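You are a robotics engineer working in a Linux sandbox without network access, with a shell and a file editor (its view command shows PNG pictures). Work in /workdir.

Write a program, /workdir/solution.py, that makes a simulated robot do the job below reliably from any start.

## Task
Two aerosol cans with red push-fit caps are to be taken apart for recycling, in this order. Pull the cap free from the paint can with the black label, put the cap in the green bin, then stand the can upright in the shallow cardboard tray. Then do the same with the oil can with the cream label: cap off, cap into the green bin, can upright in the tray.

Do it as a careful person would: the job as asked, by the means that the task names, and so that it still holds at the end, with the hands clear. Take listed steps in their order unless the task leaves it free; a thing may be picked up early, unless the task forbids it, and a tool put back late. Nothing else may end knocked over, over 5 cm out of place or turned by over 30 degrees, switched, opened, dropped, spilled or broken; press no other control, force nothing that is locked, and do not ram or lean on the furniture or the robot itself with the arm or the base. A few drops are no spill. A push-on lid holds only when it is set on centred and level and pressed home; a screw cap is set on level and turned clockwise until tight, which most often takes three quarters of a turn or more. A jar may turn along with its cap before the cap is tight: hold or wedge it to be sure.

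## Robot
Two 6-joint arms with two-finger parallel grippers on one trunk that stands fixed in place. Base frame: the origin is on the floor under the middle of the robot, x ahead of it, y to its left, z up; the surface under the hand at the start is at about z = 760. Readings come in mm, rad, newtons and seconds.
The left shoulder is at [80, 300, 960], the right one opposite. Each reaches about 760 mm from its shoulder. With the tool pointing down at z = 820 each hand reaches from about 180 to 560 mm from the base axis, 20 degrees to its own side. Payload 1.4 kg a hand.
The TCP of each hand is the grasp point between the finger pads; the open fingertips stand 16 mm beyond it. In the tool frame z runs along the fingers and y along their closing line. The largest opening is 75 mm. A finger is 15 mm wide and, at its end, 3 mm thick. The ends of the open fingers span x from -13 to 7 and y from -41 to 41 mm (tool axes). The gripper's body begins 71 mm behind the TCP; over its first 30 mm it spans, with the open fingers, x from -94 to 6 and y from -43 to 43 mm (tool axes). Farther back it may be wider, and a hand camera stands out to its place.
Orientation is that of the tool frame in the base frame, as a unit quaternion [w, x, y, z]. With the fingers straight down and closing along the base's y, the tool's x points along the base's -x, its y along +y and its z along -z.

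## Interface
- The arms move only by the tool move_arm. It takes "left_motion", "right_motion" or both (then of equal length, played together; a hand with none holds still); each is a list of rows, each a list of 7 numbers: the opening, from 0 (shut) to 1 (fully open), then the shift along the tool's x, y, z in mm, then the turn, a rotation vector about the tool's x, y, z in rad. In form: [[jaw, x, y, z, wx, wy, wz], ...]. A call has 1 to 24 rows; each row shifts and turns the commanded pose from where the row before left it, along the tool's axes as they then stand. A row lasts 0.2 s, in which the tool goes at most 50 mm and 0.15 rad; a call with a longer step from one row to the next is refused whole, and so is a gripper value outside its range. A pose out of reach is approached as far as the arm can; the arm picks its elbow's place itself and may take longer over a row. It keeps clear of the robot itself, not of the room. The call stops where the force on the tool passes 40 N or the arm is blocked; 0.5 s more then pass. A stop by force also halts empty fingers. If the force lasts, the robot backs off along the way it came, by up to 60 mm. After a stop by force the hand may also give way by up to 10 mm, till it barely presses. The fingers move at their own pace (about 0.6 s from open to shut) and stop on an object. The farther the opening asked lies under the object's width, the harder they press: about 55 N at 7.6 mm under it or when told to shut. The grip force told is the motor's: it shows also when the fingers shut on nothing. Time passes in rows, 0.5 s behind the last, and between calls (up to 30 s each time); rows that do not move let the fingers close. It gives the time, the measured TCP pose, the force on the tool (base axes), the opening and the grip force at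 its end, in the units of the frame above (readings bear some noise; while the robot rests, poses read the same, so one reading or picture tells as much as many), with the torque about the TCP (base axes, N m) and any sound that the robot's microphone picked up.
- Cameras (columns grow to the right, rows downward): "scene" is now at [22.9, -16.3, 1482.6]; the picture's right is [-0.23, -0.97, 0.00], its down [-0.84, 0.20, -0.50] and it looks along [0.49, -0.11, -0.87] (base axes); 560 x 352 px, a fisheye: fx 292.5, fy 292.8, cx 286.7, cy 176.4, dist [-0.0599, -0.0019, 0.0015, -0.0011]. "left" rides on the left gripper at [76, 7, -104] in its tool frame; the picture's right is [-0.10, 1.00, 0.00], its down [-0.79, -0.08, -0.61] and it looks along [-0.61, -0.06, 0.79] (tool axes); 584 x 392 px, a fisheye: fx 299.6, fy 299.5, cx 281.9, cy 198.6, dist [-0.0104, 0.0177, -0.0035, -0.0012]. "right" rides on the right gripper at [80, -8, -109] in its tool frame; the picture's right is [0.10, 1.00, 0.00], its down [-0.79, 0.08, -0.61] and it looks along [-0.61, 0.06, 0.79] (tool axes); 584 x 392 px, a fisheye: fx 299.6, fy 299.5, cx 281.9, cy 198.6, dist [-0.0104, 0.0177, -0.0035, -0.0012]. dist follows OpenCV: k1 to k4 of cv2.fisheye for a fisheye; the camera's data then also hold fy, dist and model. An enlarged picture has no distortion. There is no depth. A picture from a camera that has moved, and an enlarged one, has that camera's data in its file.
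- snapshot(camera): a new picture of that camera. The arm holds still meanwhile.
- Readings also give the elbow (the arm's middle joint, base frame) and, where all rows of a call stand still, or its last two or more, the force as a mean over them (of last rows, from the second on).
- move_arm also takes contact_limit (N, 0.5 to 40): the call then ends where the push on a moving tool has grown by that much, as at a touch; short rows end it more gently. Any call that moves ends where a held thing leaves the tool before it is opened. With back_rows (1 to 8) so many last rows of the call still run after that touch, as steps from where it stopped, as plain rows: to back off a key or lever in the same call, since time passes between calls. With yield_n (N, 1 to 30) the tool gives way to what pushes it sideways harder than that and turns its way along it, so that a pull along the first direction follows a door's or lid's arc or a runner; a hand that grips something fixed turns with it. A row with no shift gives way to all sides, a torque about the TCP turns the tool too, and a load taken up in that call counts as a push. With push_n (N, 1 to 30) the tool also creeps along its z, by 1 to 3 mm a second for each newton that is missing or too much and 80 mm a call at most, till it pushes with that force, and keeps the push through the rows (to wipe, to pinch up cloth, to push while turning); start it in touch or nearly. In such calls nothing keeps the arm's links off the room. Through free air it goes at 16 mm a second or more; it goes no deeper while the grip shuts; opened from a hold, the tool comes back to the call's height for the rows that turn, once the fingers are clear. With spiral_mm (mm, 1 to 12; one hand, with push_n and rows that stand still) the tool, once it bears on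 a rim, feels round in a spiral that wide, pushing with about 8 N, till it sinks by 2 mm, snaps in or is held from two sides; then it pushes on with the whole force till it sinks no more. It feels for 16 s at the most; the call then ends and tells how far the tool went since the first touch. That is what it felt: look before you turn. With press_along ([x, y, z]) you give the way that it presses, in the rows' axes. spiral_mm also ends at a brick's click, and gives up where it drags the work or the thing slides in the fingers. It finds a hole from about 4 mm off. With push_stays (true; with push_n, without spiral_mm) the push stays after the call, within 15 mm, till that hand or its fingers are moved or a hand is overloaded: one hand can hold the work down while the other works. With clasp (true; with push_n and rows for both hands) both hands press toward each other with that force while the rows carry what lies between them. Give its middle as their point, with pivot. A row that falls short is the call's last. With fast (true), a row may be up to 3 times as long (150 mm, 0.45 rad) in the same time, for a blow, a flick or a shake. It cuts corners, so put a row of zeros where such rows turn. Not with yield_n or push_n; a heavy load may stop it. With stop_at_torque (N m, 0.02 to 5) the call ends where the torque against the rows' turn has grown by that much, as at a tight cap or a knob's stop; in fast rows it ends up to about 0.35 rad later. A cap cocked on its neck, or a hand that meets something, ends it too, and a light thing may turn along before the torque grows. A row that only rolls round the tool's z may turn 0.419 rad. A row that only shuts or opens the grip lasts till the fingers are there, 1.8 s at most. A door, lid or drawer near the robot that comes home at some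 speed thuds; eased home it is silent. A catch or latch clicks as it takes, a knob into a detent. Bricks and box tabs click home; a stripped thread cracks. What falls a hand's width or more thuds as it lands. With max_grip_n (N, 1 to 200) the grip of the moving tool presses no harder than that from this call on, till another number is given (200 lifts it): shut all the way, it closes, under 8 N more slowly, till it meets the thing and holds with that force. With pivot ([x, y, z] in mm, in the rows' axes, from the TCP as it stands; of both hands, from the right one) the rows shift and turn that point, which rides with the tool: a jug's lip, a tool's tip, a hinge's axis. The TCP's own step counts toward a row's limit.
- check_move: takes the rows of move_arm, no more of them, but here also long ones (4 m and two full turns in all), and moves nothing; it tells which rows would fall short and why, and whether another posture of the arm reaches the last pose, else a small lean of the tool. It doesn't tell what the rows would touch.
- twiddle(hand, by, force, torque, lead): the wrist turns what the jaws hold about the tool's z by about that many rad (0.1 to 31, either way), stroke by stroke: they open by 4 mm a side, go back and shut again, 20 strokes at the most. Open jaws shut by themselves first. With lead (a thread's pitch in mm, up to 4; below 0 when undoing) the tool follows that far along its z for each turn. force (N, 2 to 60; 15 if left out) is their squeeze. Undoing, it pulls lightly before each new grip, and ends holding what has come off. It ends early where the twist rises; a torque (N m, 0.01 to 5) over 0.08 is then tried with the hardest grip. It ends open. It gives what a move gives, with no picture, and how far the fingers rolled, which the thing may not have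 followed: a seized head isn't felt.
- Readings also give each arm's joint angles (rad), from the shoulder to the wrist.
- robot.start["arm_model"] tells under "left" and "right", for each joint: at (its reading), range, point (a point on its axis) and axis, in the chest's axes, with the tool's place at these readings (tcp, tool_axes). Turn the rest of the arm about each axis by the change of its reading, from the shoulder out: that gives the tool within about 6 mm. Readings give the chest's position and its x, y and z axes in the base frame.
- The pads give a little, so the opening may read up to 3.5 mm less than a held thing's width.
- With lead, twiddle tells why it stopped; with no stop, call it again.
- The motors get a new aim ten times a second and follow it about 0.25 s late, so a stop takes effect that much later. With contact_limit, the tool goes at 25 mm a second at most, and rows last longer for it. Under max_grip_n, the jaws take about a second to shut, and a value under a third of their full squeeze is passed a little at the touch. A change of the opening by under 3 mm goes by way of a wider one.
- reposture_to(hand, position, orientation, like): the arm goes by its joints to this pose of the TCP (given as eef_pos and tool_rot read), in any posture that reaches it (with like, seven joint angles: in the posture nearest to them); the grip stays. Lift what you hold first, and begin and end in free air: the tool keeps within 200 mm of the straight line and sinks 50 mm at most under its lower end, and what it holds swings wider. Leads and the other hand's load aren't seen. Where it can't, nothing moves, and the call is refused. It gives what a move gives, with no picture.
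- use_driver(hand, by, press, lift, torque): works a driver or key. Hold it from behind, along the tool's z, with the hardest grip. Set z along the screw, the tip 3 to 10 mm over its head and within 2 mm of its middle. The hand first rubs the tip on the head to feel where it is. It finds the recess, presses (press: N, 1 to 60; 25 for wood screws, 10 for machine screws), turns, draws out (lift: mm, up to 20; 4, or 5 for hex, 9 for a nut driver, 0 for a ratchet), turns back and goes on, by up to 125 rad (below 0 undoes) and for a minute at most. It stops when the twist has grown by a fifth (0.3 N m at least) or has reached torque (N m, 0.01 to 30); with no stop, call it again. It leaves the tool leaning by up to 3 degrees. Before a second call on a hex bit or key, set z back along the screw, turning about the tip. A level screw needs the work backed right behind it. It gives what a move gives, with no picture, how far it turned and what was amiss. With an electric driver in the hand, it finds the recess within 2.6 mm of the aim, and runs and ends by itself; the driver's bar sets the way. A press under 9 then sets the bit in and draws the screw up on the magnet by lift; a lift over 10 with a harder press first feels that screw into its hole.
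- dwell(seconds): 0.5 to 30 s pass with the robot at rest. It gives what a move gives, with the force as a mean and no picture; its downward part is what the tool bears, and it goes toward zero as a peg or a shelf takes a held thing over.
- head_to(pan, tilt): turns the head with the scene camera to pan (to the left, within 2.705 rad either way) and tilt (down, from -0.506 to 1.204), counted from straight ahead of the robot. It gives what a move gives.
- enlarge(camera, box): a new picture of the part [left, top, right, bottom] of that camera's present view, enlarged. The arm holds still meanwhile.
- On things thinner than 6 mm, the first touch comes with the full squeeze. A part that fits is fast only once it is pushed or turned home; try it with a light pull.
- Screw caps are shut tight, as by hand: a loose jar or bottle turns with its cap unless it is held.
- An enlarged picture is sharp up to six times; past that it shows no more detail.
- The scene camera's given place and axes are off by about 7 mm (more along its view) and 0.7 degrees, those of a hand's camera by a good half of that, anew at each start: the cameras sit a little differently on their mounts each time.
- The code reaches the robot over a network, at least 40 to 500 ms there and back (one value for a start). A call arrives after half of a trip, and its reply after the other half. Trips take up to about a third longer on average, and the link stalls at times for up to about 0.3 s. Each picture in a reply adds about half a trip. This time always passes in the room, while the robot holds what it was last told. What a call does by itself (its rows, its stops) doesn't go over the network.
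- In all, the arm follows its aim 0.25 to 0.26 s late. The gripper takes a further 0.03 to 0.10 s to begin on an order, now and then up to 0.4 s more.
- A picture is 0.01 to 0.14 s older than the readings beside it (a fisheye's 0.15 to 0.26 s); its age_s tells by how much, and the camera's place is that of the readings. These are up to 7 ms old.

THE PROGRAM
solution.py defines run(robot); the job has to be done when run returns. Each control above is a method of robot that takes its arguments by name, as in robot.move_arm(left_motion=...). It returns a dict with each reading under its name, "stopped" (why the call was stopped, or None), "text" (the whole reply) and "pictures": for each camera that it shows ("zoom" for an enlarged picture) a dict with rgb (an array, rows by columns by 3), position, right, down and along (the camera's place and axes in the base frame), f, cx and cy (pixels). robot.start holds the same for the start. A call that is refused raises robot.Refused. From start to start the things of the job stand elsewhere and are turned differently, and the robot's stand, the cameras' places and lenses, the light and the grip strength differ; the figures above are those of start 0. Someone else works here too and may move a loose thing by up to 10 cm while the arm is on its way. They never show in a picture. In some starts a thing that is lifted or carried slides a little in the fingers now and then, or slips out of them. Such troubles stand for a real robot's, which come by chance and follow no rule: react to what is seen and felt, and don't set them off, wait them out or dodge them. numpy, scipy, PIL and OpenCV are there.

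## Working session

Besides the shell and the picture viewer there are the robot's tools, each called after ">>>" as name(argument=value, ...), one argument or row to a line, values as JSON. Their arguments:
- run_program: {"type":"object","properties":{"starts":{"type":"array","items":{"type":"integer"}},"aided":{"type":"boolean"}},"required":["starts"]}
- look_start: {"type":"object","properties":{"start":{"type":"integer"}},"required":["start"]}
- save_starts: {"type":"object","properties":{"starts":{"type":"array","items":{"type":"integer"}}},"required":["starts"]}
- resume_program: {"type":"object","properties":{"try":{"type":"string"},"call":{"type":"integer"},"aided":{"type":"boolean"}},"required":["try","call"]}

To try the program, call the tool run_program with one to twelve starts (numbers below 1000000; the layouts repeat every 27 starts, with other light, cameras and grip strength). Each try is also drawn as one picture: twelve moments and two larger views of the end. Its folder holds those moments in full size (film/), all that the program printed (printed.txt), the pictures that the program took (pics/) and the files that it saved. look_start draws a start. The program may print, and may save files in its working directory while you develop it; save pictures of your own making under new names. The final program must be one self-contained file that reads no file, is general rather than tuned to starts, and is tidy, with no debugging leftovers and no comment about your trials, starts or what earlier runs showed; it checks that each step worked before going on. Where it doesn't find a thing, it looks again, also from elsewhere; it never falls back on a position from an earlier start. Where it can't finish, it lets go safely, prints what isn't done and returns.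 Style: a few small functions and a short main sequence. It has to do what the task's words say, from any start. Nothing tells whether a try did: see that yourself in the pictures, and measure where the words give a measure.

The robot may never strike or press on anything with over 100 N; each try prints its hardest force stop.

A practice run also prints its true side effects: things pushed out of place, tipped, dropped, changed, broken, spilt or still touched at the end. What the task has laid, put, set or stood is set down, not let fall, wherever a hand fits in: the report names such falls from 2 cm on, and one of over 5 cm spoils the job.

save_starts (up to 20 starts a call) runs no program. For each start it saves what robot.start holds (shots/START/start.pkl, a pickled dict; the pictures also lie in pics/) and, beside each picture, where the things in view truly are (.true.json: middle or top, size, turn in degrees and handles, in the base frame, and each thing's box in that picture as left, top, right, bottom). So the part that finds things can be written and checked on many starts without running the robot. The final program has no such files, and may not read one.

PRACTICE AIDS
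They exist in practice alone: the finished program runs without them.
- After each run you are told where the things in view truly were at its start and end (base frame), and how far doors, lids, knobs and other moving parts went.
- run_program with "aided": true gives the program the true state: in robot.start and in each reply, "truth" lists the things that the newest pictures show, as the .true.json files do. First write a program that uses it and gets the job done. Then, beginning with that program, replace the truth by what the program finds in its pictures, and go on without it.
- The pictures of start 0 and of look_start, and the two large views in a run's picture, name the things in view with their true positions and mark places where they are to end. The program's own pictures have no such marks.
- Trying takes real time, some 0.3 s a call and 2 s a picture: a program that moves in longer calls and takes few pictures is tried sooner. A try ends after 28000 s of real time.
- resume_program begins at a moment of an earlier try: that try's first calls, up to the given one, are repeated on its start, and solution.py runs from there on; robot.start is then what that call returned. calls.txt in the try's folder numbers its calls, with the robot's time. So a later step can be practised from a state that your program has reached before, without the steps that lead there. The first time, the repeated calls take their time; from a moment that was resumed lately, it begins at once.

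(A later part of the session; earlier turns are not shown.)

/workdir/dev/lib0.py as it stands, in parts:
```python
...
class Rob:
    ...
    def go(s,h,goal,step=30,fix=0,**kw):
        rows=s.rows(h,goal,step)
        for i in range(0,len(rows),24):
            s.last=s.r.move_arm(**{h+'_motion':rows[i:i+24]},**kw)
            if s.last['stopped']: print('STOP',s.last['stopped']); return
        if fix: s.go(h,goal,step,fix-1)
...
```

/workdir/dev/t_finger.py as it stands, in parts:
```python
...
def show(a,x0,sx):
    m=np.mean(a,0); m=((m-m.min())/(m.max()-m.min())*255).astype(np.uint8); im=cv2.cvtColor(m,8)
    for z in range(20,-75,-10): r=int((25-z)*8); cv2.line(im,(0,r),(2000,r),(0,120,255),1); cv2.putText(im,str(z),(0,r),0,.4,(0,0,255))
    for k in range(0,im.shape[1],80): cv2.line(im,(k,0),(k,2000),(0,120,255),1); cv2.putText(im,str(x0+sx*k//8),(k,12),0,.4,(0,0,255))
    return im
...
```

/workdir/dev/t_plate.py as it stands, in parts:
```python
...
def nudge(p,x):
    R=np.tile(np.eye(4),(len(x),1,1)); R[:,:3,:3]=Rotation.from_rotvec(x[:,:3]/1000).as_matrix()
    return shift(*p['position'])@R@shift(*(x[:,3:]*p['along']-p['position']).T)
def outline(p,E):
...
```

View /workdir/pics/a.png

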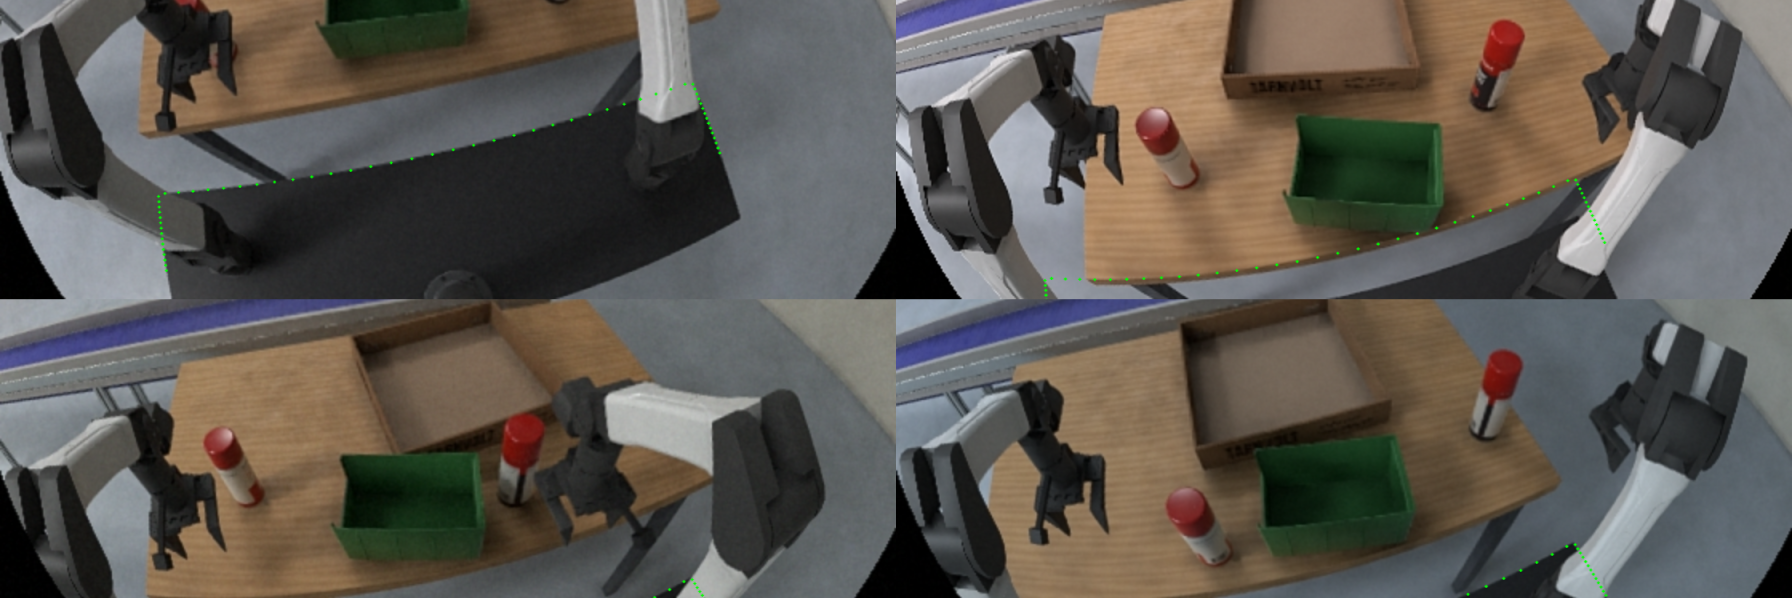

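```bash
cd /workdir/dev; mkdir -p old; cp p[1-4]*.py old/
cat > p1_head.py <<'E'
"""Pulls the caps off two aerosol cans, bins the caps and stands the cans in the tray.

One hand lifts a can by its cap, the other grips its foot, and they pull apart. The first hand
sets the cap down in the bin, takes the can back and stands it in the tray. What a hand can't
bring to its place goes to the other one by way of the table. After any trouble the robot looks
at the scene anew and carries on from what it finds.

Lengths are in mm and angles in rad, in the base frame. A pose is a 4 x 4 matrix, and most
functions also take whole stacks of poses. The pose of a can, cap or box has its origin in the
middle of the foot and its z along the axis.
"""
from dataclasses import dataclass

import cv2
import numpy as np
from scipy.spatial import ConvexHull
from scipy.spatial.transform import Rotation, Slerp

TABLE = 760.0
RADIUS = 33.0
rng = np.random.default_rng(0)


class Trouble(Exception):
    """A step did not work out; the scene has to be looked at anew."""


# ---------------------------------------------------------------- poses

def vec(x, y, z):
    return np.stack(np.broadcast_arrays(x, y, z), -1).astype(float)


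def shift(x=0.0, y=0.0, z=0.0):
    offset = vec(x, y, z)
    pose = np.tile(np.eye(4), offset.shape[:-1] + (1, 1))
    pose[..., :3, 3] = offset
    return pose


def turn(axis, angle):
    i, j = {"x": (1, 2), "y": (2, 0), "z": (0, 1)}[axis]
    pose = np.tile(np.eye(4), np.shape(angle) + (1, 1))
    pose[..., i, i] = pose[..., j, j] = np.cos(angle)
    pose[..., j, i] = np.sin(angle)
    pose[..., i, j] = -np.sin(angle)
    return pose


def make_pose(position, axes):
    pose = shift(*np.moveaxis(position, -1, 0))
    pose[..., :3, :3] = axes
    return pose


def tip(point, about_x, about_y):
    """A tilt about a point."""
    return shift(*point) @ turn("x", about_x) @ turn("y", about_y) @ shift(*-point)


def aim(heading, pitch):
    """A tool that points toward a heading and down by a pitch, its jaws level."""
    return turn("z", heading) @ turn("y", np.pi / 2 + pitch)


def carry(pose, points):
    """Points (n, 3) given in a frame, or in each of a stack of frames, in the base frame."""
    return points @ np.swapaxes(pose[..., :3, :3], -1, -2) + pose[..., None, :3, 3]


def inverse(pose):
    return np.linalg.inv(pose)


def norm(vectors):
    return np.sqrt((vectors * vectors).sum(-1))


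def grid(*axes):
    """All combinations of the values, one flat array for each axis."""
    return [a.ravel() for a in np.meshgrid(*axes, indexing="ij")]


def best_index(values):
    return np.unravel_index(np.argmax(values), values.shape)
E
cat > p2_vision.py <<'E'


# ---------------------------------------------------------------- pictures

def project(picture, points):
    """Pixel columns and rows at which points show."""
    axes = np.stack([picture["right"], picture["down"], picture["along"]], 1)
    x, y, z = np.moveaxis(((points - picture["position"]) @ axes).astype(np.float32), -1, 0)
    off = np.sqrt(x * x + y * y) + 1e-6
    angle = np.arctan2(off, z)
    bent = np.minimum(angle, 1.3)
    scale = angle * np.polyval([*picture["dist"][::-1], 1], bent * bent) / off
    return np.stack([picture["cx"] + picture["f"] * x * scale, picture["cy"] + picture["fy"] * y * scale], -1)


def on_level(picture, mask, level):
    """The points at a height that the pixels of a mask show, as far as they are near."""
    rows, columns = np.nonzero(mask)
    x = (columns - picture["cx"]) / picture["f"]
    y = (rows - picture["cy"]) / picture["fy"]
    angle = off = np.hypot(x, y) + 1e-9
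    for _ in range(6):
        angle = off / np.polyval([*picture["dist"][::-1], 1], angle * angle)
    rays = vec(x * np.sin(angle) / off, y * np.sin(angle) / off, np.cos(angle))
    rays = rays @ np.stack([picture["right"], picture["down"], picture["along"]])
    rays = rays[rays[:, 2] < -0.2]
    points = picture["position"] + rays * (level - picture["position"][2]) / rays[:, 2:]
    return points[norm(points[:, :2]) < 1400]


def sample(image, pixels):
    """The image's values at rows of pixels; zero outside it."""
    return cv2.remap(image, pixels.astype(np.float32), None, cv2.INTER_LINEAR)


def tint(picture, colour):
    """How much each pixel has of a colour, from 0 to 1."""
    rgb = cv2.GaussianBlur(picture["rgb"].astype(np.float32), (0, 0), 0.7)
    r, g, b = np.moveaxis(rgb, -1, 0)
    total = r + g + b + 30
    if colour == "red":
        level = (np.minimum(r - g, r - 2 * g + b) / total - 0.04) / 0.25
    elif colour == "green":
        level = ((g - np.maximum(r, b)) / total - 0.01) / 0.12
    elif colour == "brown":
        level = (np.minimum(r - g, 1.5 * (g - b)) / total - 0.02) / 0.05
    else:
        level = 1 - np.log(total / 60) / 2.5
    return np.clip(level, 0, 1)


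def patches(picture, colour, least=20):
    """Masks of the patches of a colour, the largest first."""
    mask = (tint(picture, colour) > 0.5) & (picture["hidden"] == 0)
    _, labels, stats, _ = cv2.connectedComponentsWithStats(mask.astype(np.uint8))
    areas = stats[1:, cv2.CC_STAT_AREA]
    return [labels == 1 + i for i in np.argsort(-areas) if areas[i] >= least]


def hide(picture, points, rim=2):
    """Leaves the convex shape of these points out of all later searches in a picture."""
    hull = cv2.convexHull(np.round(project(picture, points)).astype(np.int32))
    cv2.fillConvexPoly(picture["hidden"], hull, 1)
    cv2.polylines(picture["hidden"], [hull], True, 1, 2 * rim)


def edge_maps(picture, colour):
    """For each pixel, the direction of any edge and the direction in which a colour grows."""
    image = cv2.GaussianBlur(np.log(picture["rgb"].astype(np.float32) + 20), (0, 0), 0.8)
    image = 2 * image - 1.4 * image.mean(-1, keepdims=True)
    gy, gx = np.gradient(image, axis=(0, 1))
    strength = np.sqrt((gx * gx + gy * gy).sum(-1))
    weight = 1 / (strength * strength + 0.05 ** 2) * (0.6 + np.minimum(strength, 0.4))
    cy, cx = np.gradient(tint(picture, colour))
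    maps = np.dstack([(gx * gx - gy * gy).sum(-1) * weight, 2 * (gx * gy).sum(-1) * weight, cx, cy])
    return maps * (picture["hidden"] == 0)[..., None]


def outline_scores(picture, maps, outline):
    """How well outlines lie on edges. An outline is points, its direction at each, and the
    weights there of any edge and of an edge of the colour."""
    points, tangents, plain, coloured = outline
    pixels = project(picture, points)
    along = project(picture, points + tangents) - pixels
    along /= norm(along)[..., None] + 1e-9
    nx, ny = along[..., 1], -along[..., 0]
    seen = sample(maps, pixels)
    edge = seen[..., 0] * (nx * nx - ny * ny) + seen[..., 1] * 2 * nx * ny
    inward = seen[..., 2] * nx + seen[..., 3] * ny
    return (plain * edge + coloured * 5 * inward).mean(-1)


def fit(picture, colour, outline, place, seeds, spread, blur=3.0):
    """Searches, from coarse to fine, for the numbers from which place makes the pose whose
    outline fits best. Returns the score of the outline's part in view, the pose and the numbers."""
    maps = edge_maps(picture, colour)
    trials = seeds
    for stage in np.linspace(0, 1, 10):
        sigma = blur * (0.6 / blur) ** stage
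        soft = cv2.GaussianBlur(maps, (0, 0), sigma) * np.hypot(sigma, 1.3) / 1.43
        scores = np.concatenate([outline_scores(picture, soft, outline(picture["position"], place(*part.T)))
                                 for part in np.array_split(trials, 1 + len(trials) // 1500)])
        elite = trials[np.argsort(-scores)[:int(60 - 55 * stage)]]
        first, second, third = elite[rng.integers(len(elite), size=(3, 500))]
        noise = rng.normal(size=first.shape) * rng.uniform(0.2, 1, (500, 1)) * spread * 0.06 ** stage
        trials = np.vstack([elite, first + noise + (second - third) * rng.uniform(0, 0.7, (500, 1))])
    pose = place(*elite[:1].T)
    in_view = sample(1 - picture["hidden"], project(picture, outline(picture["position"], pose)[0])).mean()
    return scores.max() / max(in_view, 0.4), pose[0], elite[0]


def scatter(middle, spread, count=1500):
    return rng.normal(middle, spread, (count, len(spread)))


# ---------------------------------------------------------------- outlines

FINGER_EDGE = np.array([[-43, 0, -43], [-23, 0, -11.7], [-6.2, 0, 11.7], [7, 0, 13.3],
                        [7, 2.4, 14], [7, 5, 0], [7, 7.1, -12.5], [7, 21.6, -47.2]])


def join(parts):
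    """One outline from parts (points, tangents, plain weight, colour weight)."""
    return [np.concatenate([np.broadcast_to(part[i], part[0].shape[:3 if i < 2 else 2])
                            for part in parts], 1) for i in range(4)]


def line(start, end, count, plain, coloured):
    steps = (np.arange(count)[:, None] + 0.5) / count
    run = (end - start)[:, None]
    return start[:, None] + steps * run, run / norm(run)[..., None], plain, coloured


def finger_outline(_eye, tools):
    """The open fingers, as their hand's camera sees them."""
    parts = []
    for side in (1, -1):
        corners = carry(tools, ((FINGER_EDGE + [0, 37.5, 0]) * [1, side, 1])[::side])
        parts += [line(corners[:, i], corners[:, i + 1], count, 1.0, -1.0)
                  for i, count in enumerate((12, 10, 6, 3, 6, 6, 12)[::side])]
    return join(parts)


def box_outline(eye, poses, size, front, coloured):
    """An open box, whose wall at +x is front high: its rim, its walls' lower edges, its corners."""
    corners = np.array([[1, -1, 1], [1, 1, 1], [-1, 1, 1], [-1, -1, 1]]) * size * [0.5, 0.5, 1]
    rim = carry(poses, corners - np.sign(corners) * [2, 2, 0])
    low = carry(poses, np.minimum(corners - np.sign(corners) * [2, 2, 0], [np.inf, np.inf, front]))
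    foot = carry(poses, corners * [1, 1, 0] - np.sign(corners) * [3, 3, 0])
    outer = np.cross(np.roll(rim, -1, 1) - rim, eye - rim)[..., 2:] < 0
    parts = []
    for i, top in enumerate((low, rim, rim, rim)):
        j, near, side = (i + 1) % 4, outer[:, i], 1.0 * outer[:, i] - outer[:, i - 1]
        parts += [line(top[:, i], top[:, j], 16, 1.0, coloured * ~near),
                  line(foot[:, i], foot[:, j], 12, np.where(near | (not coloured), 0.7, 0), coloured * near),
                  line(rim[:, i], foot[:, i], 6, 0.3 + 0.5 * abs(side), coloured * side)]
    return join(parts)


def round_outline(eye, poses, sides, rings):
    """A body of revolution. Sides are (radius, height, radius, height, points, red); rings are
    (radius, height, kind, points, red), of the kinds "top", "foot", "band" and "cup"."""
    axis, foot = poses[:, :3, 2], poses[:, :3, 3]
    above = ((eye - foot) * axis).sum(-1)
    front = eye - foot - above[:, None] * axis
    distance = norm(front) + 1e-6
    front, across = front / distance[:, None], np.cross(axis, front) / distance[:, None]
    graze = np.arccos(np.minimum(RADIUS / distance, 1))[:, None]

    def spoke(angle):
        return np.cos(angle)[..., None] * front[:, None] + np.sin(angle)[..., None] * across[:, None]

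    def at(radius, height, angle):
        return (foot + height * axis)[:, None] + radius * spoke(angle)

    parts = []
    for r0, h0, r1, h1, count, red in sides:
        parts += [line(at(r0, h0, graze)[:, 0], at(r1, h1, graze)[:, 0], count, 1.0, red),
                  line(at(r1, h1, -graze)[:, 0], at(r0, h0, -graze)[:, 0], count, 1.0, red)]
    for radius, height, kind, count, red in rings:
        higher = (above > height)[:, None]
        far = {"top": higher, "foot": ~higher}.get(kind, np.zeros_like(higher))
        span = np.pi if kind == "cup" else 0.9 * np.where(far, np.pi - graze, graze)
        angle = np.pi * far + span * np.linspace(-1, 1, count)
        sense = np.where(far != (kind == "top"), -1, 1)[..., None]
        parts.append((at(radius, height, angle), sense * spoke(angle + np.pi / 2),
                      1.0 * higher if kind == "cup" else 1.0, red))
    return join(parts)
E
cat > p3_world.py <<'E'


# ---------------------------------------------------------------- the things

@dataclass
class Solid:
    """A box with rounded corners on the foot of its pose; hollow if it has a wall."""
    pose: np.ndarray
    half: tuple
    radius: float
    height: float
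    wall: float = 0.0

    def distances(self, points):
        """Signed distances from its side and from its ends."""
        local = (points - self.pose[:3, 3]) @ self.pose[:3, :3]
        x, y = abs(local[..., 0]) - self.half[0], abs(local[..., 1]) - self.half[1]
        side = np.hypot(np.maximum(x, 0), np.maximum(y, 0)) + np.minimum(np.maximum(x, y), 0)
        return side - self.radius, abs(local[..., 2] - self.height / 2) - self.height / 2

    def gap(self, points):
        side, end = self.distances(points)
        if self.wall:
            side = abs(side + self.wall / 2) - self.wall / 2
        return np.hypot(np.maximum(side, 0), np.maximum(end, 0)) + np.minimum(np.maximum(side, end), 0)


@dataclass
class Balls:
    centres: np.ndarray
    radii: np.ndarray

    def gap(self, points):
        squares = ((points * points).sum(-1)[..., None] + (self.centres ** 2).sum(-1)[..., None, :]
                   - 2 * points @ np.swapaxes(self.centres, -1, -2))
        return (np.sqrt(abs(squares)) - self.radii).min(-1)


@dataclass(eq=False)
class Box:
    """The bin or the tray. Front is the height of one end wall."""
    name: str
    size: tuple
    front: float
    floor: float
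    green: bool
    pose: np.ndarray = None

    def solid(self):
        return Solid(self.pose, (self.size[0] / 2, self.size[1] / 2), 0, self.size[2], 7)

    def depth(self, points):
        """How far inside its walls points lie."""
        return -self.solid().distances(points)[0] - 7

    def outline(self, eye, poses):
        return box_outline(eye, poses, self.size, self.front, self.green)


@dataclass(eq=False)
class Thing:
    """A can ("capped" or "bare") or a loose "cap". Rim is the height of its straight wall, and
    banded says that it is red just under the rim."""
    name: str
    kind: str
    rim: float
    height: float
    banded: bool
    pose: np.ndarray = None
    done: bool = False

    def solid(self):
        return Solid(self.pose, (0, 0), RADIUS, self.height)

    def middle(self):
        return self.pose[:3, 3] + self.pose[:3, 2] * self.height / 2

    def upright(self):
        return self.pose[2, 2] > 0.9

    def hull(self):
        """Points on its surface, in its own frame."""
        angle, level = grid(np.arange(8) * np.pi / 4, np.linspace(0, self.height, 2 + int(self.height / 60)))
        return vec(RADIUS * np.cos(angle), RADIUS * np.sin(angle), level)

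    def outline(self, eye, poses):
        rim, top = self.rim, self.height
        if self.kind == "cap":
            return round_outline(eye, poses, [(33, 0, 32, top - 3, 10, 1)],
                                 [(33, 0, "foot", 12, 1), (31, top - 1, "top", 14, 1)])
        sides, rings = [(33, 0, 33, rim, 22, 0)], [(33, 1, "foot", 14, 0)]
        if self.kind == "capped":
            sides += [(33, rim, 32, top - 3, 10, 1)]
            rings += [(33, rim, "band", 10, 0 if self.banded else 1), (31, top - 1, "top", 14, 1)]
        else:
            rings += [(33, rim, "band", 12, 0), (15, rim + 21, "cup", 10, 0)]
        return round_outline(eye, poses, sides, rings)


# ---------------------------------------------------------------- the arms
# A posture is (yaw, reach, height, pitch, swing, roll): where the last joint lies round the
# arm's first axis, and how the hand is turned there.

SIDE = {"left": 1, "right": -1}
MOUNT = {hand: shift(60, 300 * side, 960) for hand, side in SIDE.items()}
TRUNK = [Solid(shift(40, 0, 860), (120, 420), 0, 35), Solid(shift(-45, 0, 890), (0, 0), 50, 700),
         *[Solid(mount @ shift(z=-70), (0, 0), 50, 110) for mount in MOUNT.values()]]
SHOULDER, UPPER_ARM, FOREARM, CRANK, WRIST = 20.0, 264.0, 252.3, 0.24, 73.8
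HAND = shift(44, 0, 166.6)
JOINTS_LOW = np.array([-2.5, -1.48, 0.30, -1.50, -1.48, -2.0])
JOINTS_HIGH = np.array([2.5, 2.0, 2.98, 1.50, 1.48, 2.0])
FINGER = np.array([  # balls: x, z, the finger's thickness there, radius
    [0, 9, 5, 7], [-1, -8, 9, 8], [-15, -8, 8, 8], [-2, -25, 16, 9], [-17, -25, 16, 9], [-32, -25, 12, 9],
    [-6, -42, 26, 13], [-28, -42, 26, 13], [-50, -42, 24, 13],
    *[[x, -57, 31, 14] for x in (-7, -27, -47, -66, -85)]], float)
PALM = np.array([  # balls: x, y, z, radius
    *[[x, y, -76, 12] for x in (-85, -58, -32, -6) for y in (-33, 0, 33)],
    [-44, 0, -105, 32], [-44, 0, -135, 32], [-44, 0, -166, 36],
    [10, 0, -118, 11], [35, 0, -118, 11], [60, 0, -118, 12], [87, 0, -116, 22]], float)


def posture_of(hand, tool):
    last = inverse(MOUNT[hand]) @ tool @ inverse(HAND)
    x, y, height = np.moveaxis(last[..., :3, 3], -1, 0)
    yaw = np.arctan2(y, x)
    axes = turn("z", -yaw) @ last
    pitch = np.arctan2(axes[..., 0, 2], axes[..., 2, 2]) % (2 * np.pi)
    swing = np.arcsin(np.clip(axes[..., 1, 2], -1, 1))
    roll = np.arctan2(axes[..., 1, 0], axes[..., 1, 1])
    return np.stack([yaw, np.hypot(x, y), height, pitch, swing, roll], -1)


def tool_at(hand, posture):
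    yaw, reach, height, pitch, swing, roll = np.moveaxis(posture, -1, 0)
    return (MOUNT[hand] @ turn("z", yaw) @ shift(reach, 0, height) @ turn("y", pitch)
            @ turn("x", -swing) @ turn("z", roll) @ HAND)


def joints_at(posture):
    """The joint angles, and the distance from the shoulder to the wrist."""
    yaw, reach, height, pitch, swing, roll = np.moveaxis(posture, -1, 0)
    out, up = reach - SHOULDER - WRIST * np.sin(pitch), height - WRIST * np.cos(pitch)
    cosine = (out ** 2 + up ** 2 - UPPER_ARM ** 2 - FOREARM ** 2) / (2 * UPPER_ARM * FOREARM)
    bend = np.arccos(np.clip(cosine, -1, 1))
    lift = np.arctan2(out, up) - np.arctan2(FOREARM * np.sin(bend), UPPER_ARM + FOREARM * np.cos(bend))
    return np.stack([yaw, lift, bend + CRANK, pitch - lift - bend - CRANK, swing, roll], -1), np.hypot(out, up)


def slack(posture):
    """How far the arm is from its limits: 1 is ample, and below zero it can't go."""
    joints, stretch = joints_at(posture)
    angles = np.minimum(joints - JOINTS_LOW, JOINTS_HIGH - joints).min(-1)
    return np.minimum(angles / 0.2, (UPPER_ARM + FOREARM - 5 - stretch) / 40)


def arm_balls(hand, posture):
    """Balls that cover the open hand, the wrist and the forearm."""
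    x, z, thickness, radius = FINGER.T
    y = 37.5 + thickness - radius
    local = np.vstack([vec(x, y, z), vec(x, -y, z), PALM[:, :3]])
    yaw, reach, height, pitch = np.moveaxis(posture, -1, 0)[:4]
    plane = MOUNT[hand] @ turn("z", yaw)
    wrist = carry(plane @ shift(reach, 0, height) @ turn("y", pitch), vec([-55, 0], 0, [-5, -WRIST]))
    elbow = carry(plane @ shift(SHOULDER) @ turn("y", joints_at(posture)[0][..., 1]), vec(0, 0, [UPPER_ARM]))
    forearm = wrist[..., 1:, :] + np.linspace(0.25, 1, 4)[:, None] * (elbow - wrist[..., 1:, :])
    return Balls(np.concatenate([carry(tool_at(hand, posture), local), wrist, forearm], -2),
                 np.concatenate([radius, radius, PALM[:, 3], [42, 42], [45] * 4]))


def clearance(hand, posture, solids, load=None):
    """The least gap between the arm, with the points of its load, and the table or a solid."""
    balls = arm_balls(hand, posture)
    points, radii = balls.centres, balls.radii
    fingers = 10 * (radii < 10)
    gap = (points[..., 2] - TABLE - radii + fingers).min(-1)
    if load is not None:
        points = np.concatenate([points, carry(tool_at(hand, posture), load)], -2)
        radii = np.concatenate([radii, np.zeros(len(load))])
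    for solid in [*TRUNK, *solids]:
        gap = np.minimum(gap, (solid.gap(points) - radii).min(-1))
    return gap


def ease(hand, tools, moves, solids, load=None, tight=10.0, ample=35.0):
    """How easy tool poses are for an arm, also after each of the moves (up, back) from there.
    1 is easy; at zero or below they are out of reach or too tight."""
    result = np.ones(tools.shape[:-2])
    for up, back in [(0, 0), *moves]:
        good = result > 0
        posture = posture_of(hand, shift(z=up) @ tools[good] @ shift(z=-back))
        value = np.minimum(slack(posture), 1 - 0.1 * posture[:, 4] ** 2)
        room = (clearance(hand, posture[value > 0], solids, load) - tight) / (ample - tight)
        value[value > 0] = np.minimum(value[value > 0], room)
        result[good] = np.minimum(result[good], value)
    return result
E
```

```text
(no output)
```

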